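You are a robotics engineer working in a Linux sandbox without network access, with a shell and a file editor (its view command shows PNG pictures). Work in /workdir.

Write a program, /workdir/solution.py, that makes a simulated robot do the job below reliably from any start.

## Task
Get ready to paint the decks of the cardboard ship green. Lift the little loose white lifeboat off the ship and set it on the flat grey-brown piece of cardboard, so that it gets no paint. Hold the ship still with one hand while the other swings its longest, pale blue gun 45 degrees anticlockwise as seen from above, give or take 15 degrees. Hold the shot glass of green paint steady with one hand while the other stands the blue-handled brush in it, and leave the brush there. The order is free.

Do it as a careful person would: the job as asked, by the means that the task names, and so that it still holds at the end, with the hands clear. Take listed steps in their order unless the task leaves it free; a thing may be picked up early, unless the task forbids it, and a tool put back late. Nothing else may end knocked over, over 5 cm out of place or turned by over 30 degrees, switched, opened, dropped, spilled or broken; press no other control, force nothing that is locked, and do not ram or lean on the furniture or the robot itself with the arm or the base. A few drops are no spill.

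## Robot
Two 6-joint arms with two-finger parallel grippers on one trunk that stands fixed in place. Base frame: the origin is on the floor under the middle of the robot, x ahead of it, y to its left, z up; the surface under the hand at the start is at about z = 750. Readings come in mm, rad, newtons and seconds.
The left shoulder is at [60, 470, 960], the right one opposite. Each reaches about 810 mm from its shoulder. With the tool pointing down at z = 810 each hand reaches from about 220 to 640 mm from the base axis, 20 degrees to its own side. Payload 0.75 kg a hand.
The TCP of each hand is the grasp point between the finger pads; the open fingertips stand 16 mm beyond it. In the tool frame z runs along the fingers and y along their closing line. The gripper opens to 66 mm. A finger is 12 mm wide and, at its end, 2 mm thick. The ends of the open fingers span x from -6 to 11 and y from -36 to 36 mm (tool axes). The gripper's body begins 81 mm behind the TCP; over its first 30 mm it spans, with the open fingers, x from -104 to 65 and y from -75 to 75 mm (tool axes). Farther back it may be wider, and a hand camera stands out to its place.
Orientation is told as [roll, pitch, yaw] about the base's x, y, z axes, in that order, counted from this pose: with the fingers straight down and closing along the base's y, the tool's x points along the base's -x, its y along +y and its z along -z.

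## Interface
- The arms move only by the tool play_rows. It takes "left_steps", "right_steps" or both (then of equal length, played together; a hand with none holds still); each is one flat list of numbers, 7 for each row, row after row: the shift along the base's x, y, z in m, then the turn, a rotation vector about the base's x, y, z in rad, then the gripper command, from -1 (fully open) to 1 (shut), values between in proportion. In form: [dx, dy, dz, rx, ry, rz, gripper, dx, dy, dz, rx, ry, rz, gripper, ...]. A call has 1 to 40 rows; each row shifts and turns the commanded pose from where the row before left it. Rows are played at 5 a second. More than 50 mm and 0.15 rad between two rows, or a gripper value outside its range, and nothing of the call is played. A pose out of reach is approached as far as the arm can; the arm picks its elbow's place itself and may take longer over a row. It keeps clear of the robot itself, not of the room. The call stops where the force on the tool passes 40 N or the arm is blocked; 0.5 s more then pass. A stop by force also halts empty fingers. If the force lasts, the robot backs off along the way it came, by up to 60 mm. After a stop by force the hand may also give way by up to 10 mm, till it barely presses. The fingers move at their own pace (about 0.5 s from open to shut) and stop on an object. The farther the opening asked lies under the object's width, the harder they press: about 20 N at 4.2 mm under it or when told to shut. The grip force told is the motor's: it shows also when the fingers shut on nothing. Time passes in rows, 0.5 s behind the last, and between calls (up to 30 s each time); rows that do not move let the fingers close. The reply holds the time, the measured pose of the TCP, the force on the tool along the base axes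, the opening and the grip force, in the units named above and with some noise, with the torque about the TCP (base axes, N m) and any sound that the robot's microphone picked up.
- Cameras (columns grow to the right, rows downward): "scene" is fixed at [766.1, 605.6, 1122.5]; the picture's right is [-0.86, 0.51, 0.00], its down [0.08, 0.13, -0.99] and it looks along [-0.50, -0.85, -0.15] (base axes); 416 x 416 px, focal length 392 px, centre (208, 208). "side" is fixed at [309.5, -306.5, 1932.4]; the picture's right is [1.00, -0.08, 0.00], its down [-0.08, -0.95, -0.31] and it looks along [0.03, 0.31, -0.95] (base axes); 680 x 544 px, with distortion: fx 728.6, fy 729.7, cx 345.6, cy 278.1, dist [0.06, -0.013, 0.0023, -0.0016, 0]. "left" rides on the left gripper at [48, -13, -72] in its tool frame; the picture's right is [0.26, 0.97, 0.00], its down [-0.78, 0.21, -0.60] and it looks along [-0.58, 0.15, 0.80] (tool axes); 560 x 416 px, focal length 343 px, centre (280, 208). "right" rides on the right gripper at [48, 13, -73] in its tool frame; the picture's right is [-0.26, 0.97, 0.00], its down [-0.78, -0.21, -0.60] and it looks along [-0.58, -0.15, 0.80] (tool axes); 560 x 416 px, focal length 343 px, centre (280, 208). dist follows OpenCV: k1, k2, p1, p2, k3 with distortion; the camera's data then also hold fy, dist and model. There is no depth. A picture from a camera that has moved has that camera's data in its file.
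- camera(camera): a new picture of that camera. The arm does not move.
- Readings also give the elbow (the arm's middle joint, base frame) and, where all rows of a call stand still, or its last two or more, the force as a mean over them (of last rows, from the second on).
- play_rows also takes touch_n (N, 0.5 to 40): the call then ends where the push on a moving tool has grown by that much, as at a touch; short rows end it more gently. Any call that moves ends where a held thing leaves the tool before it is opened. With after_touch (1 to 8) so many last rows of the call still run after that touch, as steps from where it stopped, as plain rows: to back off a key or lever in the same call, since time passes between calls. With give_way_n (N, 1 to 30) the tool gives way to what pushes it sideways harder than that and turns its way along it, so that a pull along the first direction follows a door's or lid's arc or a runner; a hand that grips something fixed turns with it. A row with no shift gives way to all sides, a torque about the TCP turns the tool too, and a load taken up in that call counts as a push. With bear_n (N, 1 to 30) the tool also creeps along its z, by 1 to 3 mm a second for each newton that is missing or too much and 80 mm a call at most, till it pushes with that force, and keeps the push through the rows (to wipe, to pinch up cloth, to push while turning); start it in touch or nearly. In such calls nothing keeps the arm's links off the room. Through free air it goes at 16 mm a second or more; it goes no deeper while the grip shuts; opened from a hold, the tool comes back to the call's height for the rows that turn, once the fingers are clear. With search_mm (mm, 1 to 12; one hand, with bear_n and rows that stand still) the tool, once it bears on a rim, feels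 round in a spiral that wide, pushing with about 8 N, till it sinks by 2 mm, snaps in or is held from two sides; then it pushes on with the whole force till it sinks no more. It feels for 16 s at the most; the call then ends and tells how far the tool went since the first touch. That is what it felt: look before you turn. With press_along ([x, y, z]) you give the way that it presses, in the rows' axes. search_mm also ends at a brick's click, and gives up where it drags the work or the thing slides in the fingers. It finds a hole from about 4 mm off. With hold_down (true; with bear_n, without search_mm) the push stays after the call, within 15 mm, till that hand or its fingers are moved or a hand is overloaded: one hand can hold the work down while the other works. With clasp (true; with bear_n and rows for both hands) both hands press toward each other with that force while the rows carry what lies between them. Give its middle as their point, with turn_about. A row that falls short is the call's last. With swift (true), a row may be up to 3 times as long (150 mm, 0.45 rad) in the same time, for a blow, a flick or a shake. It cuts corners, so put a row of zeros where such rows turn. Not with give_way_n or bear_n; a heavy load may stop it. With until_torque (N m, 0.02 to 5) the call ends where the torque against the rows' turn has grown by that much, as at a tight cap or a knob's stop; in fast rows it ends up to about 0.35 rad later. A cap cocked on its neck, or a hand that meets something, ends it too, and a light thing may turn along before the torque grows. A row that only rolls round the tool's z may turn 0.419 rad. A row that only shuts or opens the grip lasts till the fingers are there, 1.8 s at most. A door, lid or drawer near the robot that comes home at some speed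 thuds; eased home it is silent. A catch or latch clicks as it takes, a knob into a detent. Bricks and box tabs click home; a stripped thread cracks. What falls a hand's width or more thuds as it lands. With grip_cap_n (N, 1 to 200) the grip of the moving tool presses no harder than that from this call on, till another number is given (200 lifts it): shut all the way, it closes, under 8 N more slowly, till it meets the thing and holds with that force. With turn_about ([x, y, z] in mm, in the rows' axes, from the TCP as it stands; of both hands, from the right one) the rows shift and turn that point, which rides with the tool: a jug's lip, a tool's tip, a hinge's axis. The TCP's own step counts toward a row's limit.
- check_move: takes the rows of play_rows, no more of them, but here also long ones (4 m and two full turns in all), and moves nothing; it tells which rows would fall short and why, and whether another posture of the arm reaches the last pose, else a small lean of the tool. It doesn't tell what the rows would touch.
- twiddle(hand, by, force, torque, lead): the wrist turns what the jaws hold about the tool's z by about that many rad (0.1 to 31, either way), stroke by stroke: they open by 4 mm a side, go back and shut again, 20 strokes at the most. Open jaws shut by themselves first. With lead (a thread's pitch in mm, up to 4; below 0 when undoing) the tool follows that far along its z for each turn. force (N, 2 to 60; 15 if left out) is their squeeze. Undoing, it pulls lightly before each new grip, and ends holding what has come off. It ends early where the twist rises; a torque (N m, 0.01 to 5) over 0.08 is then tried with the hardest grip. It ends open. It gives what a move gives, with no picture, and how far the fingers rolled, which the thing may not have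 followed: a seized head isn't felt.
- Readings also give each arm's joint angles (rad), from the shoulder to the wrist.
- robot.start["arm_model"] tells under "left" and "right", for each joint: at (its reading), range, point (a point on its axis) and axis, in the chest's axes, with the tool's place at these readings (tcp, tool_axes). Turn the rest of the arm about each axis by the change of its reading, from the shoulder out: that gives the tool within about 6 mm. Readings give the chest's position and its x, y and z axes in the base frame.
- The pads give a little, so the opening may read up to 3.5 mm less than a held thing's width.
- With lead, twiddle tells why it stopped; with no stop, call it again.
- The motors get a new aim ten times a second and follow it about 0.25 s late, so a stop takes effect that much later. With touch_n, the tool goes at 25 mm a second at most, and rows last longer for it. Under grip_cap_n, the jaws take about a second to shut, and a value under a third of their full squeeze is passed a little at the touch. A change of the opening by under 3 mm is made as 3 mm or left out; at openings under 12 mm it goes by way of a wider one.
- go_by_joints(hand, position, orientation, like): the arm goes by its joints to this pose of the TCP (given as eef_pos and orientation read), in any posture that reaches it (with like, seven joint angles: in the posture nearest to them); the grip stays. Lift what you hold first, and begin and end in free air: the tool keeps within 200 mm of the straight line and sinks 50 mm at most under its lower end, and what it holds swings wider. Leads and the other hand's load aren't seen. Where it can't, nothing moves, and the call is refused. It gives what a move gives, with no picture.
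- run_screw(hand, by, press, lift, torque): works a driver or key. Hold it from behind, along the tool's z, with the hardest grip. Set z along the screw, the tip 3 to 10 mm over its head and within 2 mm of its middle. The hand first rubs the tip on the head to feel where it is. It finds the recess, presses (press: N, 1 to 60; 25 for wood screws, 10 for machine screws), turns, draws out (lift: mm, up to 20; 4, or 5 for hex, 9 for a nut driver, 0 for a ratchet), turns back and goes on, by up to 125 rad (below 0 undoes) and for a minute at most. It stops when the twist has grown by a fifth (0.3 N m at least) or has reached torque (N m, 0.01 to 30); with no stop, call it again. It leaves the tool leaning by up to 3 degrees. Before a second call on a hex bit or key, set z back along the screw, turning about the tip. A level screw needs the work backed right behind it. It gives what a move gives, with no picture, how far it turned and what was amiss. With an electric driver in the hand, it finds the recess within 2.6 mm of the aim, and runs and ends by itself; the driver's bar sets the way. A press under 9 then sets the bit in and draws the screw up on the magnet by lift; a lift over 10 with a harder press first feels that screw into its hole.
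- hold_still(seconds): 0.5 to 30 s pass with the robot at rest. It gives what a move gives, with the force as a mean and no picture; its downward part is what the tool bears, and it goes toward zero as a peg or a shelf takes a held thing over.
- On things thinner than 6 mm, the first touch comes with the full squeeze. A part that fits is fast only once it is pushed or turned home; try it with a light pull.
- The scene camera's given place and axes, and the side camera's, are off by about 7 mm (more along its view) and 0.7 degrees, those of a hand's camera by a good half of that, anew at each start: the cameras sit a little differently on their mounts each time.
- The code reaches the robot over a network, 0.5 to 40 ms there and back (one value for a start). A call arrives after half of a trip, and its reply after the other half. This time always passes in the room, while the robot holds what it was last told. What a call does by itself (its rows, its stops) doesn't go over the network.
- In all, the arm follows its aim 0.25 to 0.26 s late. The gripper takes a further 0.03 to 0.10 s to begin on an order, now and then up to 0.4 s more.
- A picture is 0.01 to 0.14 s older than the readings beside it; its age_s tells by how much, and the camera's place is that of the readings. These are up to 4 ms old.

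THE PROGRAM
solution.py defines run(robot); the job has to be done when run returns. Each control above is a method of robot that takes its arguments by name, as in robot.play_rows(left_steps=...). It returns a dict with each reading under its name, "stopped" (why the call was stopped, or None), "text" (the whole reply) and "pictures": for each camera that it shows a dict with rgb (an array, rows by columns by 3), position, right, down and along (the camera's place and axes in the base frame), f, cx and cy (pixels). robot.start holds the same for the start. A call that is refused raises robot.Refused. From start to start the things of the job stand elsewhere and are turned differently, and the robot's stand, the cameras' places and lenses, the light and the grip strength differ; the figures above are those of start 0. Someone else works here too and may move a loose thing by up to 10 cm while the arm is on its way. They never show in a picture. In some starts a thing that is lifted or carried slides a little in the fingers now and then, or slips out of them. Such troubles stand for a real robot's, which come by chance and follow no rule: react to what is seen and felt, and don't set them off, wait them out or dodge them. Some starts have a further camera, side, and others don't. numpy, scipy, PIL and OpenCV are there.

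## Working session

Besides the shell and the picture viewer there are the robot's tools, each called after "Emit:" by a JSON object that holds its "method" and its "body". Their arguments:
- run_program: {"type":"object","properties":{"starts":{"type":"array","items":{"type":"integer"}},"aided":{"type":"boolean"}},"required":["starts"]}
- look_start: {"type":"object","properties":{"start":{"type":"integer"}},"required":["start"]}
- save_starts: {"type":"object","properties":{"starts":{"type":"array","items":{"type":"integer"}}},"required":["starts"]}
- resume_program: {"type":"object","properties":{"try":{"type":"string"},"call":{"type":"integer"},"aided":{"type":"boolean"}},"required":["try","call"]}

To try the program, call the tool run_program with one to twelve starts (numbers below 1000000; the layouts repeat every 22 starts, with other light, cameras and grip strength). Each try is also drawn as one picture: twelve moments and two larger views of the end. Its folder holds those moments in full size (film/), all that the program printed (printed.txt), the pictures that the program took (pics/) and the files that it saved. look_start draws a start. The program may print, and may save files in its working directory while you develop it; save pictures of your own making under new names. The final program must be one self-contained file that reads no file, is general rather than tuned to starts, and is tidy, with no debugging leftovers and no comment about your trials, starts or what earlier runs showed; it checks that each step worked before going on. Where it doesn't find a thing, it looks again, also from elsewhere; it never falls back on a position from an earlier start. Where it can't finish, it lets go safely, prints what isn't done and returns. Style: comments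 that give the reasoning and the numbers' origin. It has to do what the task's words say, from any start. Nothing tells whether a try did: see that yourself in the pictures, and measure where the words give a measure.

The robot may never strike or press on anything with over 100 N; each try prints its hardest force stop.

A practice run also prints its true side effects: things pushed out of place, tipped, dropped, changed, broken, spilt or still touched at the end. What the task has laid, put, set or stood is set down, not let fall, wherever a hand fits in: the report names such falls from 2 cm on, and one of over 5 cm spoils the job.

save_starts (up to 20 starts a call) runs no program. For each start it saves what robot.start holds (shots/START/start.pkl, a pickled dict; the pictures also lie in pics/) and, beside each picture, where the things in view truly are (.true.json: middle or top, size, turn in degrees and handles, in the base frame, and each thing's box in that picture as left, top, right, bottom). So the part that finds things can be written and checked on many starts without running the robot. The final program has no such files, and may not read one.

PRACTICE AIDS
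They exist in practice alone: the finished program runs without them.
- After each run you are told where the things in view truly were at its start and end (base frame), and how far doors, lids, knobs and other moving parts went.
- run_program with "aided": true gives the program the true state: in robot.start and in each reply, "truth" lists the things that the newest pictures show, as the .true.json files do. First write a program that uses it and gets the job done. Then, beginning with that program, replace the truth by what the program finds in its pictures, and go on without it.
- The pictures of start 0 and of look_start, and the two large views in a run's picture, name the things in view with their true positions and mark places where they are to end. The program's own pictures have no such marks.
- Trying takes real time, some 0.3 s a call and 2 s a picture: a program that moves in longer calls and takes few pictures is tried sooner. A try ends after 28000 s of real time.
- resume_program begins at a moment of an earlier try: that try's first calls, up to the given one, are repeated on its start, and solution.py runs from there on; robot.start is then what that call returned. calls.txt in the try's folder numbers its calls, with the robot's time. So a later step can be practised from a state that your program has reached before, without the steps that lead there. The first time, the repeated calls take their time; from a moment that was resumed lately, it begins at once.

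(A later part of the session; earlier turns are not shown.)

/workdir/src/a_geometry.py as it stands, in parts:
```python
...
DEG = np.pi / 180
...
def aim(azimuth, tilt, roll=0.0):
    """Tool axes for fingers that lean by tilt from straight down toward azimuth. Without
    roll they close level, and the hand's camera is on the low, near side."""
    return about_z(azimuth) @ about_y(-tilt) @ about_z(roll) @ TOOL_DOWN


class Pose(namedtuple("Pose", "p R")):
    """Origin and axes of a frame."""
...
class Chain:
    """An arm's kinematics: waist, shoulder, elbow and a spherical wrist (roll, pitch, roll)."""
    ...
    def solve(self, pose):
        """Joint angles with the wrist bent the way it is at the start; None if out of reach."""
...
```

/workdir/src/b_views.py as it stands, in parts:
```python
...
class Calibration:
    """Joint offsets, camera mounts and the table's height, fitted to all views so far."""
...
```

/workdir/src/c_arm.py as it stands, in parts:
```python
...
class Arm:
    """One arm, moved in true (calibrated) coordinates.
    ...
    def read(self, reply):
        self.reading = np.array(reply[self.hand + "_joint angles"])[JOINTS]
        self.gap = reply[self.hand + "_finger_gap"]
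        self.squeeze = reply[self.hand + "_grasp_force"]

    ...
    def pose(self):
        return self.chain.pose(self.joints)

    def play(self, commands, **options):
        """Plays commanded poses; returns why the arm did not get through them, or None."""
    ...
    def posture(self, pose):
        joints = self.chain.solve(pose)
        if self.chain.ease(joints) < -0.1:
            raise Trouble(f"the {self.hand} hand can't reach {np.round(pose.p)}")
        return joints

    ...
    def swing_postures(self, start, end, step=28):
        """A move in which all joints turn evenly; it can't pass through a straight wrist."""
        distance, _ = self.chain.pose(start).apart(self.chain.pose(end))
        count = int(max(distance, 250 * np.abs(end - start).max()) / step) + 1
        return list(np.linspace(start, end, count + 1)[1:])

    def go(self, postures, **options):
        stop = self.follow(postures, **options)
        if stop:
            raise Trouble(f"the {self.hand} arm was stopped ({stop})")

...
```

```bash
cd /workdir && cat src/b_views.py
```

```text
# --------------------------------------------------------------------------------------
# Pictures of the hand cameras, and self-calibration.
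#
# The fingertips and cameras lie degrees away from where the motors say, far too much for a
# boat 10 mm high. Nearly all of it is a constant offset of each joint and of each camera on
# its mount. The fingers in the picture give the mount. The table's grain and scratches give
# the joints' offsets: a spot must lie at the same place from whichever posture it is seen.
# --------------------------------------------------------------------------------------

TABLE = 750.0  # told height of the table; the calibration refines it
FULL_GAP = 66.0
TIP = np.array([3.8, 0.0, 16.0])  # middle of the fingers' ends, tool frame
# A finger's outline as its camera sees it (tool frame, y counted from the inner face): the
# edge on the far side, the end, the ridge on the near side. Measured in calibrated pictures.
FINGER_OUTLINE = np.array([[-11.3, 2.5, -14], [-1.4, 0, 16], [9.0, 0, 16], [15.1, 13.2, -14]])


def finger_outlines(gap):
    return [(FINGER_OUTLINE + [0, gap / 2, 0]) * [1, side, 1] for side in (-1, 1)]


def blur(image, sigma):
    return cv2.GaussianBlur(image, (0, 0), sigma)


def sample(image, pixels):
    """The image, interpolated at an array of (column, row) pairs."""
    if image.ndim == 3:
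        return np.stack([sample(image[..., k], pixels) for k in range(image.shape[2])], -1)
    return map_coordinates(image, [pixels[..., 1], pixels[..., 0]], order=1, mode="nearest")


class Patch:
    """A level grid of square cells; columns run along x and rows along y."""

    def __init__(self, low, high, cell=1.0):
        self.low, self.cell = np.array(low[:2], float), cell
        self.size = tuple(int(n) for n in np.ceil((np.array(high[:2]) - self.low) / cell))

    def places(self, cells, z):
        cells = np.asarray(cells, float)
        return np.concatenate([self.low + cells * self.cell, np.full(cells.shape[:-1] + (1,), z)], -1)


class View:
    """A picture of a hand's camera with the joint readings that go with it."""

    def __init__(self, hand, picture, joints, gap):
        self.hand, self.joints, self.gap = hand, joints, gap
        self.rgb = picture["rgb"]
        # Pixel centres have whole numbers here, hence the half pixel.
        self.focal, self.centre = picture["f"], np.array([picture["cx"], picture["cy"]]) - 0.5
        self.told = Pose(np.array(picture["position"]), Rotation.from_matrix(
            np.c_[picture["right"], picture["down"], picture["along"]]).as_matrix())
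        self.slack = np.zeros(6)  # what the arm's model leaves unexplained: a shift and a turn
        self.camera = self.told
        self.free = np.ones(self.rgb.shape[:2], np.uint8)  # 0 where the fingers hide the room
        # In logarithms, light and shade only add the same to all three colours, and a
        # camera's colour cast only adds a constant to each.
        self.log = np.log(self.rgb.astype(np.float32) + 6)

    def pixels(self, points, camera=None):
        own = (camera or self.camera).to_own(points)
        return own[..., :2] / np.maximum(own[..., 2:], 1e-3) * self.focal + self.centre

    def sees(self, points):
        """Which points lie in the picture and are not behind a finger."""
        u = np.round(self.pixels(points))
        inside = ((u >= 2) & (u < np.array(self.free.shape[::-1]) - 2)).all(-1)
        u = np.where(inside[..., None], u, 0).astype(int)
        return inside & (self.free[u[..., 1], u[..., 0]] > 0)

    def mask_fingers(self, mount):
        for outline in finger_outlines(self.gap):
            u = self.pixels(outline, mount)
            corners = [u[1] + 900 * unit(u[0] - u[1]), u[1], u[2], u[2] + 900 * unit(u[3] - u[2])]
            cv2.fillPoly(self.free, [np.round(corners).astype(np.int32)], 0)
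        self.free = cv2.erode(self.free, np.ones((9, 9), np.uint8))

    def from_above(self, image, patch, z):
        """The image redrawn on a patch at height z; 0 where the picture does not reach."""
        to_base = np.array([[patch.cell, 0, patch.low[0]], [0, patch.cell, patch.low[1]], [0, 0, z]])
        to_base[:, 2] -= self.camera.p
        lens = np.array([[self.focal, 0, self.centre[0]], [0, self.focal, self.centre[1]], [0, 0, 1]])
        to_pixels = lens @ self.camera.R.T @ to_base
        redrawn = cv2.warpPerspective(image, to_pixels, patch.size,
                                      flags=cv2.INTER_LINEAR | cv2.WARP_INVERSE_MAP)
        rows, columns = np.ogrid[:patch.size[1], :patch.size[0]]
        redrawn[to_pixels[2, 0] * columns + to_pixels[2, 1] * rows + to_pixels[2, 2] <= 0] = 0
        return redrawn

    def seen_from_above(self, patch, z, coarsest=2.6):
        """The patch's cells that the picture shows with pixels of at most that many mm."""
        rows, columns = np.ogrid[:patch.size[1], :patch.size[0]]
        x, y = patch.low[0] + columns * patch.cell, patch.low[1] + rows * patch.cell
        eye = self.camera.p
        far2 = (x - eye[0]) ** 2 + (y - eye[1]) ** 2 + (z - eye[2]) ** 2
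        sharp = far2 < coarsest * self.focal * (eye[2] - z)
        return (self.from_above(self.free.astype(np.float32), patch, z) > 0.99) & sharp

    def tints(self, sigma):
        """Two pictures that do not depend on the light's strength: log red/green, green/blue."""
        smooth = blur(self.log, sigma)
        return np.dstack([smooth[..., 0] - smooth[..., 1], smooth[..., 1] - smooth[..., 2]])


WORK_AREA = Patch((160, -520), (800, 330))


class Grain:
    """The table's fine texture in one view, seen from above and evened out in contrast."""
    HALF = 20  # half the side of a matched square: it holds a few scratches or specks

    def __init__(self, view, z):
        self.view, self.z, self.camera = view, z, view.camera
        tints = view.tints(2)
        # The table is the one big yellow thing; its own tint in this view sets the rest apart.
        yellow = (tints[..., 1] > 0.2) & (tints[..., 0] > -0.1) & (view.free > 0)
        wood = np.median(tints[yellow], 0) if yellow.any() else np.zeros(2)
        bare = yellow & (np.abs(tints - wood) < [0.15, 0.25]).all(-1) & (view.rgb[..., 1] > 25)
        bare = cv2.erode(cv2.morphologyEx(bare.astype(np.uint8), cv2.MORPH_CLOSE, np.ones((7, 7))),
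                         np.ones((7, 7)))
        mask = view.seen_from_above(WORK_AREA, z)
        mask = (mask & (view.from_above(bare.astype(np.float32), WORK_AREA, z) > 0.99)).astype(np.float32)
        grey = view.from_above(blur(view.log.mean(2), 0.5), WORK_AREA, z)

        def mean(image, sigma):
            return blur(image * mask, sigma) / (blur(mask, sigma) + 1e-4)

        fine = (mean(grey, 0.9) - mean(grey, 3.5)) * mask
        fine -= 0.8 * cv2.blur(fine, (1, 31)) * mask  # long streaks of grain match anywhere along y
        self.image = np.clip(fine / (np.sqrt(mean(fine ** 2, 12)) + 1e-3), -4, 4)
        self.cover = cv2.blur(mask, (2 * self.HALF, 2 * self.HALF))

    def overlap(self, other):
        return np.count_nonzero((self.cover[::10, ::10] > 0.8) & (other.cover[::10, ::10] > 0.8))

    def rays(self, cells):
        return self.camera.to_own(WORK_AREA.places(cells, self.z))

    def match(self, other, reach):
        """Rays of both cameras to the same spots, sought within reach; None if too few agree."""
        h, edge, pairs = self.HALF, self.HALF + reach, []
        for y in range(edge, self.image.shape[0] - edge, 22):
            for x in range(edge, self.image.shape[1] - edge, 22):
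                if self.cover[y, x] < 0.8 or other.cover[y, x] < 0.6:
                    continue
                fit = cv2.matchTemplate(other.image[y - edge:y + edge + 1, x - edge:x + edge + 1] + 1e-3,
                                        self.image[y - h:y + h + 1, x - h:x + h + 1], cv2.TM_CCORR_NORMED)
                _, best, _, (i, j) = cv2.minMaxLoc(fit)
                if 0.25 < best < 1 and 0 < i < 2 * reach and 0 < j < 2 * reach:
                    pairs.append([x, y, x + i - reach + peak_shift(fit[j, i - 1:i + 2]),
                                  y + j - reach + peak_shift(fit[j - 1:j + 2, i])])
        if len(pairs) < 9:
            return None
        pairs = np.array(pairs)
        _, agree = cv2.findHomography(pairs[:, :2], pairs[:, 2:], cv2.RANSAC, 0.5 + reach / 30)
        if agree is None or agree.sum() < max(9, 0.25 * len(pairs)):
            return None
        pairs = pairs[agree.ravel() > 0]
        return self.rays(pairs[:, :2]), other.rays(pairs[:, 2:])


def peak_shift(three):
    """Where the parabola through three values peaks, counted from the middle one."""
    return (three[0] - three[2]) / (2 * (three[0] + three[2] - 2 * three[1]) - 1e-9)


def nudged(pose, twist, about=None):
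    """The pose shifted by twist[:3] and turned by twist[3:] about a point (its origin if none)."""
    about = pose.p if about is None else about
    spin = turn(twist[3:])
    return Pose(about + spin @ (pose.p - about) + twist[:3], spin @ pose.R)


def mount_from_fingers(views, chain):
    """The camera's pose in the tool frame, from the open fingers' outline against the table."""
    view = views[0]
    tool = chain.pose(view.joints)
    told = Pose(tool.to_own(view.told.p), tool.R.T @ view.told.R)
    # The fingers stay put while the room moves behind them, so they alone stay dark.
    red = blur(np.percentile([v.log[..., 0] for v in views], 75, axis=0).astype(np.float32), 0.6)
    red = np.exp(red)
    edges = [(outline[k], outline[k + 1], outline.mean(0))
             for outline in finger_outlines(FULL_GAP) for k in range(3)]
    spread = np.array([5.0] * 3 + [0.4 * DEG] * 3)  # as told for the hand cameras
    twist = np.zeros(6)
    for reach in (45, 25, 10, 4):
        mount, found = nudged(told, twist), []
        steps = np.arange(-reach, reach + 0.1, 0.25)
        for a, b, middle in edges:
            u = view.pixels(np.linspace(a, b, 14)[2:-2], mount)
            normal = unit(u[-1] - u[0])[::-1] * [-1, 1]
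            normal *= np.sign(normal @ (u[0] - view.pixels(middle, mount)))
            profile = sample(red, u[:, None] + steps[:, None] * normal)
            rise = profile[:, 6:] - profile[:, :-6]
            found.append(u + steps[3:-3][rise.argmax(1)][:, None] * normal)

        def misfit(x):
            gaps = []
            for (a, b, _), points in zip(edges, found):
                u = view.pixels([a, b], nudged(told, x))
                gaps.append((points - u[0]) @ (unit(u[1] - u[0])[::-1] * [-1, 1]))
            return np.r_[np.concatenate(gaps) / (reach / 4), x / spread]

        fit = least_squares(misfit, twist, loss="cauchy", x_scale=spread)
        twist = fit.x
    if np.median(np.abs(fit.fun[:-6])) > 1:
        raise Trouble(f"the {view.hand} camera does not show its fingers clearly")
    return nudged(told, twist)


class Calibration:
    """Joint offsets, camera mounts and the table's height, fitted to all views so far."""
    # Expected sizes: the joints' offsets (mostly in the wrist), then a shift of the mount and
    # its turn about the fingertips (the fingers have fixed all but that turn).
    ARM_SPREAD = np.r_[np.array([1.5, 1, 1, 4, 3, 3]) * DEG, [0.3] * 3, [0.3 * DEG] * 3]
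    # The joints are read to 0.001 rad, which leaves each view this much play of its own.
    VIEW_SPREAD = np.r_[[0.4] * 3, [0.06 * DEG] * 3]
    TABLE_SPREAD = 2.0
    MATCH_SPREAD = 0.4

    def __init__(self, chains):
        self.chains = chains
        self.errors = {hand: np.zeros(12) for hand in chains}
        self.mounts = {}
        self.table = TABLE
        self.views, self.grains, self.links = [], {}, {}

    def offsets(self, hand):
        return self.errors[hand][:6]

    def mount(self, hand):
        return nudged(self.mounts[hand], self.errors[hand][6:], TIP)

    def place(self, view):
        """Sets the view's camera; returns how it moves (shift, turn) with the arm's 12 errors."""
        tool, points, axes = self.chains[view.hand].links(view.joints + self.offsets(view.hand))
        mount = self.mount(view.hand)
        view.camera = nudged(Pose(tool.to_base(mount.p), tool.R @ mount.R), view.slack)
        pivots = np.r_[points, [tool.to_base(TIP)] * 3]
        axes = np.r_[axes, tool.R.T]
        turns = np.c_[np.cross(axes, view.camera.p - pivots), axes]
        return np.r_[turns[:6], np.c_[tool.R.T, np.zeros((3, 3))], turns[6:]].T

    def tool_in(self, view):
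        """Where the tool truly was when the view was taken."""
        mount = self.mount(view.hand)
        axes = view.camera.R @ mount.R.T
        return pose_with(mount.p, view.camera.p, axes)

    def start(self, views):
        """Calibrates from scratch; the search narrows as the offsets become known."""
        self.views = list(views)
        for hand, chain in self.chains.items():
            self.mounts[hand] = mount_from_fingers([v for v in views if v.hand == hand], chain)
        for view in views:
            view.mask_fingers(self.mount(view.hand))
            self.place(view)
        for reach in (45, 25, 8, 3):
            self.grains = {view: Grain(view, self.table) for view in views}
            self.links = {}
            for a, b in itertools.combinations(views, 2):
                self.link(a, b, reach)
            self.adjust(reach / 8)

    def add(self, view):
        """Places a later view by the arm's model and refines both by the table in it."""
        view.mask_fingers(self.mount(view.hand))
        self.place(view)
        grain = Grain(view, self.table)
        best = sorted(self.grains, key=lambda other: -grain.overlap(self.grains[other]))[:6]
        self.grains[view] = grain
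        if sum(self.link(view, other, 7) for other in best):
            self.views.append(view)
            self.adjust(self.MATCH_SPREAD)
        else:
            del self.grains[view]

    def link(self, a, b, reach):
        rays = self.grains[a].match(self.grains[b], reach)
        if rays is not None:
            self.links[a, b] = rays
        return rays is not None

    def landing(self, view, rays):
        """Where rays meet the table, and how that moves with the camera and the table's height."""
        arms = rays @ view.camera.R.T
        arms *= (self.table - view.camera.p[2]) / arms[:, 2:]
        slope = arms[:, :2] / arms[:, 2:]
        by_shift = np.concatenate([np.tile(np.eye(2), (len(rays), 1, 1)), -slope[..., None]], 2)
        by_turn = np.cross(arms[:, None], by_shift)
        return view.camera.p[:2] + arms[:, :2], np.concatenate([by_shift, by_turn], 2), slope

    def adjust(self, tolerance):
        """Gauss-Newton on all links; matches that miss by more than the tolerance count less."""
        hands, count = list(self.chains), len(self.views)
        first = {view: 6 * k for k, view in enumerate(self.views)}
        spread = np.r_[np.tile(self.VIEW_SPREAD, count), self.TABLE_SPREAD,
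                       np.tile(self.ARM_SPREAD, len(hands))]
        size = 6 * count + 1
        for round_ in range(8 if tolerance > self.MATCH_SPREAD else 3):
            chain_rule = np.eye(size, len(spread))
            for view, k in first.items():
                column = size + 12 * hands.index(view.hand)
                chain_rule[k:k + 6, column:column + 12] = self.place(view)
            normal, gradient = np.zeros((size, size)), np.zeros(size)
            soft = max(self.MATCH_SPREAD, tolerance * 4 * 0.5 ** round_)
            for (a, b), (rays_a, rays_b) in self.links.items():
                spot_a, move_a, slope_a = self.landing(a, rays_a)
                spot_b, move_b, slope_b = self.landing(b, rays_b)
                miss = spot_a - spot_b
                weight = (soft ** 2 + (miss ** 2).sum(1))[:, None] ** -0.5
                move = np.concatenate([move_a, -move_b, (slope_a - slope_b)[..., None]], 2)
                move = (move * weight[..., None]).reshape(-1, 13)
                index = np.r_[first[a]:first[a] + 6, first[b]:first[b] + 6, size - 1]
                normal[np.ix_(index, index)] += move.T @ move
                gradient[index] += move.T @ (miss * weight).ravel()
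            x = np.concatenate([v.slack for v in self.views] + [[self.table - TABLE]]
                               + [self.errors[hand] for hand in hands])
            normal = chain_rule.T @ normal @ chain_rule + np.diag(spread ** -2)
            x -= np.linalg.solve(normal, chain_rule.T @ gradient + x / spread ** 2)
            self.table = TABLE + x[size - 1]
            for k, hand in enumerate(hands):
                self.errors[hand] = x[size + 12 * k:size + 12 * k + 12]
            for view, k in first.items():
                view.slack = x[k:k + 6]
        for view in self.views:
            self.place(view)
        self.doubt = np.linalg.inv(normal)[size:, size:]

    def uncertainty(self, hand, joints):
        """Standard deviation (mm) of the fingertips' place in that posture."""
        tool, points, axes = self.chains[hand].links(joints)
        move = np.cross(axes, tool.to_base(TIP) - points).T
        k = 12 * list(self.chains).index(hand)
        return np.sqrt(np.trace(move @ self.doubt[k:k + 6, k:k + 6] @ move.T))
```

```bash
cd /workdir && cat src/c_arm.py dev/e4.py
```

```text
# --------------------------------------------------------------------------------------
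# Moving an arm.
# --------------------------------------------------------------------------------------

class Arm:
    """One arm, moved in true (calibrated) coordinates.

    A joint only follows once its command leads by enough to beat the friction, and sags
    besides. So each command is the wanted angle, plus the lead in the way that the joint is
    going, plus a sag that is learnt from where the joint came to rest before.
    """
    # Half of each joint's dead band, from slow moves there and back; taken a little low, as
    # too much lead makes a joint hunt.
    LEAD = np.array([0.10, 1.0, 0.58, 0.2, 0.33, 0.03]) * DEG

    def __init__(self, robot, hand, calibration):
        self.robot, self.hand, self.calibration = robot, hand, calibration
        self.chain = calibration.chains[hand]
        self.grip = -1.0
        self.read(robot.start)
        self.rebase()

    def read(self, reply):
        self.reading = np.array(reply[self.hand + "_joint angles"])[JOINTS]
        self.gap = reply[self.hand + "_finger_gap"]
        self.squeeze = reply[self.hand + "_grasp_force"]

    def rebase(self):
        """At the start and after a stop, the command stands where the arm is."""
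        self.command = self.chain.pose(self.reading)
        self.going, self.sag = np.zeros(6), np.zeros(6)

    @property
    def joints(self):
        return self.reading + self.calibration.offsets(self.hand)

    @property
    def pose(self):
        return self.chain.pose(self.joints)

    def play(self, commands, **options):
        """Plays commanded poses; returns why the arm did not get through them, or None."""
        rows = []
        for command in commands:
            distance, angle = self.command.apart(command)
            parts = int(max(distance / 45, angle / 0.14)) + 1  # a row may be 50 mm and 0.15 rad
            rows += parts * [[*(command.p - self.command.p) / 1000 / parts,
                              *turn_vector(command.R @ self.command.R.T) / parts, self.grip]]
            self.command = command
        for k in range(0, len(rows), 40):
            steps = np.ravel(rows[k:k + 40]).tolist()
            reply = self.robot.play_rows(**{self.hand + "_steps": steps}, **options)
            self.read(reply)
            short = [f"{key}: {reply[key]}" for key in reply if "as far as the arm can" in key]
            if reply["stopped"] or short:
                self.rebase()
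                return reply["stopped"] or short[0]
        return None

    def follow(self, postures, rest=2, learn=True):
        """Goes through true joint angles, one row each; returns what play returns."""
        offsets, before, commands = self.calibration.offsets(self.hand), self.joints, []
        for joints in postures:
            # Changes under the readings' noise (0.05 degrees) don't count as a change of way.
            moving = np.abs(joints - before) > 0.07 * DEG
            self.going = np.where(moving, np.sign(joints - before), self.going)
            before = np.where(moving, joints, before)
            commands.append(self.chain.pose(joints - offsets + self.sag + self.going * self.LEAD))
        stop = self.play(commands + commands[-1:] * rest)
        if learn and not stop:
            self.sag = np.clip(self.sag + postures[-1] - self.joints, -5 * DEG, 5 * DEG)
        return stop

    def posture(self, pose):
        joints = self.chain.solve(pose)
        if self.chain.ease(joints) < -0.1:
            raise Trouble(f"the {self.hand} hand can't reach {np.round(pose.p)}")
        return joints

    def line_postures(self, start, end, step):
        distance, angle = start.apart(end)
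        count = int(max(distance, 250 * angle) / step) + 1
        return [self.posture(start.toward(end, (k + 1) / count)) for k in range(count)]

    def swing_postures(self, start, end, step=28):
        """A move in which all joints turn evenly; it can't pass through a straight wrist."""
        distance, _ = self.chain.pose(start).apart(self.chain.pose(end))
        count = int(max(distance, 250 * np.abs(end - start).max()) / step) + 1
        return list(np.linspace(start, end, count + 1)[1:])

    def go(self, postures, **options):
        stop = self.follow(postures, **options)
        if stop:
            raise Trouble(f"the {self.hand} arm was stopped ({stop})")

    def line(self, pose, step=15, **options):
        """Straight to a pose, at step mm a row."""
        self.go(self.line_postures(self.pose, pose, step), **options)

    def settle(self, pose, within=0.8, tries=6):
        """Corrects what friction has left; returns how far the fingertips are still off."""
        for _ in range(tries + 1):
            miss = np.linalg.norm(self.pose.to_base(TIP) - pose.to_base(TIP))
            if _ == tries or (miss < within and self.pose.apart(pose)[1] < 1 * DEG):
                return miss
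            self.go([self.posture(pose)])

    def set_gap(self, gap, **options):
        """Moves the fingers and waits for them: they take 0.5 s and start up to 0.5 s late."""
        self.grip = float(np.clip(1 - 2 * gap / FULL_GAP, -1, 1))
        stop = self.play([self.command] * (8 if options else 4), **options)
        if stop:
            raise Trouble(f"the {self.hand} fingers were stopped ({stop})")

    def picture(self):
        """A view from where the arm has come to rest."""
        self.read(self.robot.hold_still(seconds=0.5))
        picture = self.robot.camera(camera=self.hand)["pictures"][self.hand]
        return View(self.hand, picture, self.reading, self.gap)
import pickle,time
def run(robot):
    np.set_printoptions(precision=2,suppress=True,linewidth=200)
    cal=Calibration({h:Chain(robot.start,h) for h in ('right','left')})
    A={h:Arm(robot,h,cal) for h in cal.chains}
    T={t['name']:t for t in robot.start['truth']}
    views=[];log=[]
    def look(a,tag):
        v=a.picture(); log.append(dict(tag=tag,hand=v.hand,pic=dict(rgb=v.rgb,f=v.focal,cx=280.,cy=208.,position=v.told.p,right=v.told.R[:,0],down=v.told.R[:,1],along=v.told.R[:,2]),joints=v.joints,gap=v.gap)); return v
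    def swing(a,pose): a.go(a.swing_postures(a.joints,a.posture(pose)))
    def park(a): swing(a,Pose(np.array([300,-480*a.chain.signs[0],1090.]),aim(0,0)))
    SURVEY=[((290,-230,1030),70,-12,0),((330,-190,1010),50,5,-40),((400,-260,1020),100,12,10),((330,-50,1015),5,10,20),((260,-90,1040),60,-15,50),((350,-340,1050),20,-8,-20)]
    try:
        park(A['left'])
        for h,a in A.items():
            s=a.chain.signs[0]
            for (x,y,z),az,ti,ro in SURVEY:
                swing(a,Pose(np.array([x,y*s+(0 if s>0 else -20),z*1.]),aim(s*az*DEG,ti*DEG,s*ro*DEG))); views.append(look(a,'s'))
            park(a)
        t=time.process_time();cal.start(views);print('cal',time.process_time()-t,len(cal.links),cal.table)
        def rep():
            for h in A: print(h,cal.errors[h][:6]/DEG,cal.errors[h][6:9],cal.errors[h][9:]/DEG,cal.uncertainty(h,A[h].joints).round(2))
        rep()
        boat=np.array(T['lifeboat']['centre']);piv=boat+[22,224,36]
        def view(a,target,az,tilt,roll,d,tag):
            R=aim(az*DEG,tilt*DEG,roll*DEG); P=pose_with(np.array([-0.25*d,0,d]),np.array(target,float),R)
            if a.chain.ease(a.chain.solve(P))<0: print('no ik',tag); return
            swing(a,P); m0=a.pose.p-P.p; n0=robot.hold_still(seconds=.5)['time'];m=a.settle(P); v=look(a,tag); mount=cal.mount(a.hand); tool=a.pose; pred=tool.to_base(mount.p); cal.add(v)
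            print(tag,'first miss',m0,'then',a.pose.p-P.p,round(m,2),round(robot.hold_still(seconds=.5)['time']-n0,1),'pred err',v.camera.p-pred,'slack',v.slack[:3],v in cal.views)
        Rr,L=A['right'],A['left']
        view(Rr,boat,45,10,0,200,'a')
        view(Rr,boat,70,25,0,140,'b')
        view(Rr,boat,90,30,0,100,'c')
        view(Rr,boat,90,30,0,55,'d')
        view(Rr,boat+[5,90,40],75,42,0,150,'e')
        view(Rr,boat+[5,60,10],0,30,0,150,'f')
        view(Rr,boat+[5,120,60],10,30,0,190,'g')
        park(Rr)
        view(L,piv,-45,20,0,220,'j')
        view(L,piv,-45,35,0,150,'k')
        view(L,piv+[0,-50,0],0,30,0,170,'l')
        view(L,piv+[0,30,0],-80,35,0,130,'o')
        park(L)
        rep()
    finally:
        st={k:v for k,v in robot.start.items() if k!='pictures'}
        pickle.dump(dict(log=log,start=st),open('log.pkl','wb'))
```

```bash
cd /workdir && ls runs/007_start4 runs/007_start4/* | head -80 && cat runs/007_start4/printed.txt && cat dev/mont.py dev/show.py && head -c 1500 runs/007_start4/calls.txt
```

```text
runs/007_start4/calls.txt
runs/007_start4/film.png
runs/007_start4/log.pkl
runs/007_start4/printed.txt
runs/007_start4/solution.py

runs/007_start4:
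calls.txt
film
film.png
log.pkl
pics
printed.txt
solution.py

runs/007_start4/film:
00_0s.png
01_22s.png
02_33s.png
03_55s.png
04_66s.png
05_90s.png
06_102s.png
07_121s.png
08_135s.png
09_160s.png
10_180s.png
11_210s.png

runs/007_start4/pics:
000_left.json
000_left.png
000_right.json
000_right.png
000_scene.json
000_scene.png
000_side.json
000_side.png
005_right.json
005_right.png
008_right.json
008_right.png
012_right.json
012_right.png
016_right.json
016_right.png
020_right.json
020_right.png
024_right.json
024_right.png
029_left.json
029_left.png
032_left.json
032_left.png
036_left.json
036_left.png
040_left.json
040_left.png
044_left.json
044_left.png
048_left.json
048_left.png
061_right.json
061_right.png
068_right.json
068_right.png
081_right.json
081_right.png
094_right.json
094_right.png
107_right.json
107_right.png
115_right.json
115_right.png
128_right.json
128_right.png
142_left.json
142_left.png
148_left.json
148_left.png
cal 5.300448928 46 751.0373778734881
right [ 0.4  -0.33  0.25 -0.14  0.5   1.03] [-0.17 -0.    0.01] [ 0.06 -0.06  0.01] 1.05
left [-0.7  -0.14 -0.07  1.13  2.57 -1.39] [-0.24 -0.1   0.03] [0.08 0.13 0.02] 1.04
a first miss [-5.17  4.68 -7.45] then [-1.94 -2.04 -2.73] 4.84 9.0 pred err [ 0.27  0.13 -0.6 ] slack [ 0.03  0.01 -0.45] True
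b first miss [ 0.28 -1.69  0.66] then [-0.39 -0.68  0.27] 0.65 3.4 pred err [-0.85 -0.12 -1.1 ] slack [-0.47  0.05 -0.54] True
c first miss [-0.99  1.63  0.59] then [-1.74  0.48 -6.59] 6.2 8.9 pred err [ 0.04 -0.35 -0.74] slack [ 0.18 -0.23 -0.26] True
d first miss [ 2.41 -0.77  3.15] then [2.28 1.76 4.09] 5.92 8.9 pred err [ 0.32 -0.09  0.63] slack [ 0.26 -0.01  0.37] True
e first miss [-1.07 -2.7  -3.35] then [-2.49 -1.61 -2.77] 4.49 9.0 pred err [-0.04  0.5  -0.24] slack [ 0.02  0.47 -0.11] True
f first miss [-2.71  5.29  4.83] then [ 0.2  -0.22  0.15] 0.61 4.4 pred err [-0.09  0.12  0.34] slack [0.08 0.14 0.31] True
g first miss [ 0.5   0.61 -4.26] then [-0.12  0.41  2.25] 0.59 8.9 pred err [ 0.25 -0.43 -0.4 ] slack [ 0.13 -0.37 -0.41] True
j first miss [-1.58 -4.04 -5.51] then [-0.08 -0.21 -2.4 ] 1.83 8.9 pred err [-0.25  0.2  -0.2 ] slack [-0.19  0.21 -0.18] True
k first miss [-1.73 -2.36  0.91] then [-0.66  0.03 -0.13] 0.16 3.3 pred err [-0.6  -0.38 -0.13] slack [-0.21 -0.2  -0.23] True
l first miss [ 2.99 -2.83  4.55] then [-0.16  0.73 -2.18] 2.52 8.9 pred err [ 0.09  0.01 -0.15] slack [ 0.02  0.04 -0.13] True
o first miss [2.81 0.32 4.65] then [-2.02  0.1  -2.91] 3.51 8.9 pred err [-0.29  0.   -0.55] slack [-0.33 -0.06 -0.42] True
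right [ 0.41 -0.31  0.42 -0.15  0.32  1.03] [-0.03  0.15 -0.01] [ 0.08 -0.04  0.  ] 0.51
left [-0.64 -0.12  0.04  1.14  2.47 -1.31] [-0.19 -0.16  0.04] [0.08 0.13 0.02] 0.59
import cv2,numpy as np,sys
def mont(ims,cols,name,size=None):
    if size: ims=[cv2.resize(i,size,interpolation=cv2.INTER_AREA if size[0]<i.shape[1] else cv2.INTER_CUBIC) for i in ims]
    h=max(i.shape[0] for i in ims);w=max(i.shape[1] for i in ims)
    rows=(len(ims)+cols-1)//cols
    M=np.zeros((rows*h,cols*w,3),np.uint8)
    for k,i in enumerate(ims): M[k//cols*h:k//cols*h+i.shape[0],k%cols*w:k%cols*w+i.shape[1]]=i
    cv2.imwrite(name,M)
if __name__=='__main__':
    out=sys.argv[1];cols=int(sys.argv[2])
    mont([cv2.imread(f) for f in sys.argv[3:]],cols,out)
import pickle,sys,cv2,numpy as np,glob
sys.path.insert(0,'dev')
from mont import mont
def load(run):
    return pickle.load(open(glob.glob(f'runs/{run}*/log.pkl')[0],'rb'))
if __name__=='__main__':
    d=load(sys.argv[1]); pics=[e for e in d['log'] if e['kind']=='pic']
    sel=sys.argv[4:] 
    if sel and sel[0].isdigit(): pics=[pics[int(i)] for i in sel]
    elif sel: pics=[e for e in pics if any(e['tag'].startswith(s) for s in sel)]
    ims=[]
    for e in pics:
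        im=e['pic']['rgb'][:,:,::-1].copy()
        sc=float(sys.argv[3])
        if sc!=1: im=cv2.resize(im,None,fx=sc,fy=sc,interpolation=cv2.INTER_CUBIC if sc>1 else cv2.INTER_AREA)
        cv2.putText(im,e['tag'],(5,18),0,0.6,(255,0,255),2); ims.append(im)
    mont(ims,int(sys.argv[2]),'view/a.png')
1 3.2 s play_rows
2 6.7 s play_rows
3 7.7 s hold_still
4 7.7 s camera
5 10.4 s play_rows
6 11.5 s hold_still
7 11.5 s camera
8 16.2 s play_rows
9 17.2 s hold_still
10 17.2 s camera
11 22.0 s play_rows
12 23.0 s hold_still
13 23.0 s camera
14 26.5 s play_rows
15 27.6 s hold_still
16 27.6 s camera
17 33.3 s play_rows
18 34.3 s hold_still
19 34.3 s camera
20 36.5 s play_rows
21 39.4 s play_rows
22 40.4 s hold_still
23 40.4 s camera
24 43.2 s play_rows
25 44.2 s hold_still
26 44.2 s camera
27 49.0 s play_rows
28 50.0 s hold_still
29 50.0 s camera
30 54.7 s play_rows
31 55.7 s hold_still
32 55.8 s camera
33 59.3 s play_rows
34 60.3 s hold_still
35 60.3 s camera
36 66.0 s play_rows
37 67.1 s hold_still
38 67.1 s camera
39 69.2 s play_rows
40 77.9 s play_rows
41 78.9 s hold_still
42 80.1 s play_rows
43 81.2 s play_rows
44 82.3 s play_rows
45 83.4 s play_rows
46 84.6 s play_rows
47 85.7 s play_rows
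48 86.7 s hold_still
49 86.7 s camera
50 87.9 s hold_still
51 90.4 s play_rows
52 91.4 s hold_still
53 92.5 s play_rows
54 93.6 s hold_still
55 93.6 s camera
56 94.8 s hold_still
57 96.7 s play_rows
58 97.7 s hold_still
59 98.8 s play_rows
60 100.0 s play_rows
61 101.1 s play_rows
62 102.2 s play_rows
63 103.3 s play_rows
64 104.4 s play_rows
65 105.5 s hold_still
66 105.5 s camera
67 106.6 s hold_still
68 108.0 s play_rows
69 109.0 s hold_still
70 110.1 s play_rows
71 111.2 s play_rows
72 112.3 s play_rows
73 113.5 s play_rows
74 114.6 s play_rows
75 115.7 s play_rows
76 116.7 s hold_stil
```

View /workdir/start0/pics/000_side.png

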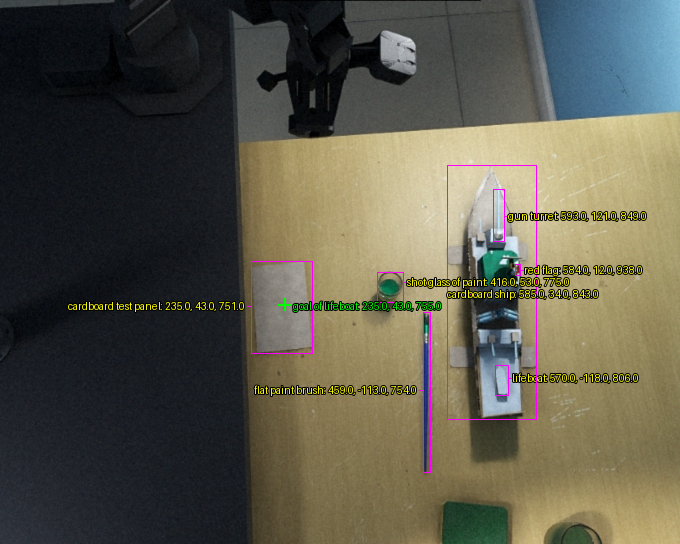

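```bash
cd /workdir && cat > dev/e5.py <<'EOF'
import pickle,time
def run(robot):
    np.set_printoptions(precision=2,suppress=True,linewidth=200)
    cal=Calibration({h:Chain(robot.start,h) for h in ('right','left')})
    A={h:Arm(robot,h,cal) for h in cal.chains}
    log=[]
    rng=np.random.default_rng(1)
    def swing(a,pose): a.go(a.swing_postures(a.joints,a.posture(pose)))
    swing(A['left'],Pose(np.array([300,480,1090.]),aim(0,0)))
    a=A['right']
    def rec(tag,want=None): log.append(dict(tag=tag,cmd=a.chain.solve(a.command),q=a.reading.copy(),want=want,sag=a.sag.copy(),going=a.going.copy()))
    try:
      for P in [Pose(np.array([560,-150,900.]),aim(90*DEG,30*DEG)),Pose(np.array([380,-100,900.]),aim(60*DEG,10*DEG))]:
        swing(a,P); rec('swing',a.posture(P))
        for k in range(3): a.read(robot.hold_still(seconds=.5)); rec('hold')
        for k in range(6):
            a.go([a.posture(P)]); rec('settle',a.posture(P))
            a.read(robot.hold_still(seconds=.5)); rec('hold')
        # slow staircase in every joint, there and back
        c=a.chain.solve(a.command)
        for d in [.3]*10+[-.3]*14+[.15]*22:
            c=c+d*DEG; p=a.chain.pose(c); a.play([p,p]); rec('stair')
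        for d in [-3,.5,2,.2,.2,-2.4,-.2,-.2,2.6,-2.6,2.8,-2.8,3,-3]:
            c=c+d*DEG; p=a.chain.pose(c); a.play([p,p,p]); rec('jump')
            a.read(robot.hold_still(seconds=.5)); rec('hold')
    finally:
        pickle.dump(dict(log=log),open('log.pkl','wb'))
EOF
cat src/a_geometry.py src/b_views.py src/c_arm.py dev/e5.py > solution.py
```

```text
(no output)
```

Emit:
{"method": "run_program", "body": {"starts": [4], "aided": true}}

```text
start 4: the program ran to its end; ended at 192 s after 181 calls; force stops 0; side effects: none; picture: runs/008_start4/film.png
truly, at the start (base frame, mm): lifeboat middle [520.0, -118.0, 806.0], turned -90.0 degrees; cardboard test panel middle [243.0, 2.0, 751.0], turned -168.0 degrees; cardboard ship middle [535.0, 34.0, 843.0], turned -96.0 degrees; gun turret middle [543.0, 121.0, 849.0], turned to 0.0 degrees (shut 0.0, open 70.0); shot glass of paint middle [383.0, 68.0, 775.0], turned -61.0 degrees; flat paint brush middle [387.0, -131.0, 754.0], turned -81.0 degrees; red flag middle [534.0, 12.0, 938.0], turned -96.0 degrees; sponge middle [455.0, -325.0, 766.0]
truly, at the end (base frame, mm): lifeboat middle [520.0, -118.0, 806.0], turned -90.0 degrees; cardboard test panel middle [243.0, 2.0, 751.0], turned -168.0 degrees; cardboard ship middle [535.0, 34.0, 843.0], turned -96.0 degrees; gun turret middle [543.0, 121.0, 849.0], turned to 0.0 degrees (shut 0.0, open 70.0); shot glass of paint middle [383.0, 68.0, 775.0], turned -61.0 degrees; flat paint brush middle [387.0, -131.0, 754.0], turned -81.0 degrees; red flag middle [534.0, 12.0, 938.0], turned -96.0 degrees; sponge middle [455.0, -325.0, 766.0]; rinse jar middle [590.0, -360.0, 792.0], turned -90.0 degrees; empty shot glass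 middle [490.0, -425.0, 775.0], turned -90.0 degrees; round paint brush middle [415.0, -496.0, 753.0], turned 88.0 degrees; lamp arm middle [634.0, 418.0, 1353.0], turned to 0.0 degrees (shut 0.0, open 35.0); red paint pot cap middle [510.0, -515.0, 798.0], turned -90.0 degrees; red paint pot middle [510.0, -515.0, 775.0], turned -90.0 degrees
truly, parts that move: gun turret turns from 0 (shut) to 70 (open) degrees: 0 at the start, 0 to 0 on the way, 0 at the end; lamp arm turns from 0 (shut) to 35 (open) degrees: 0 at the start, 0 to 0 on the way, 0 at the end
```

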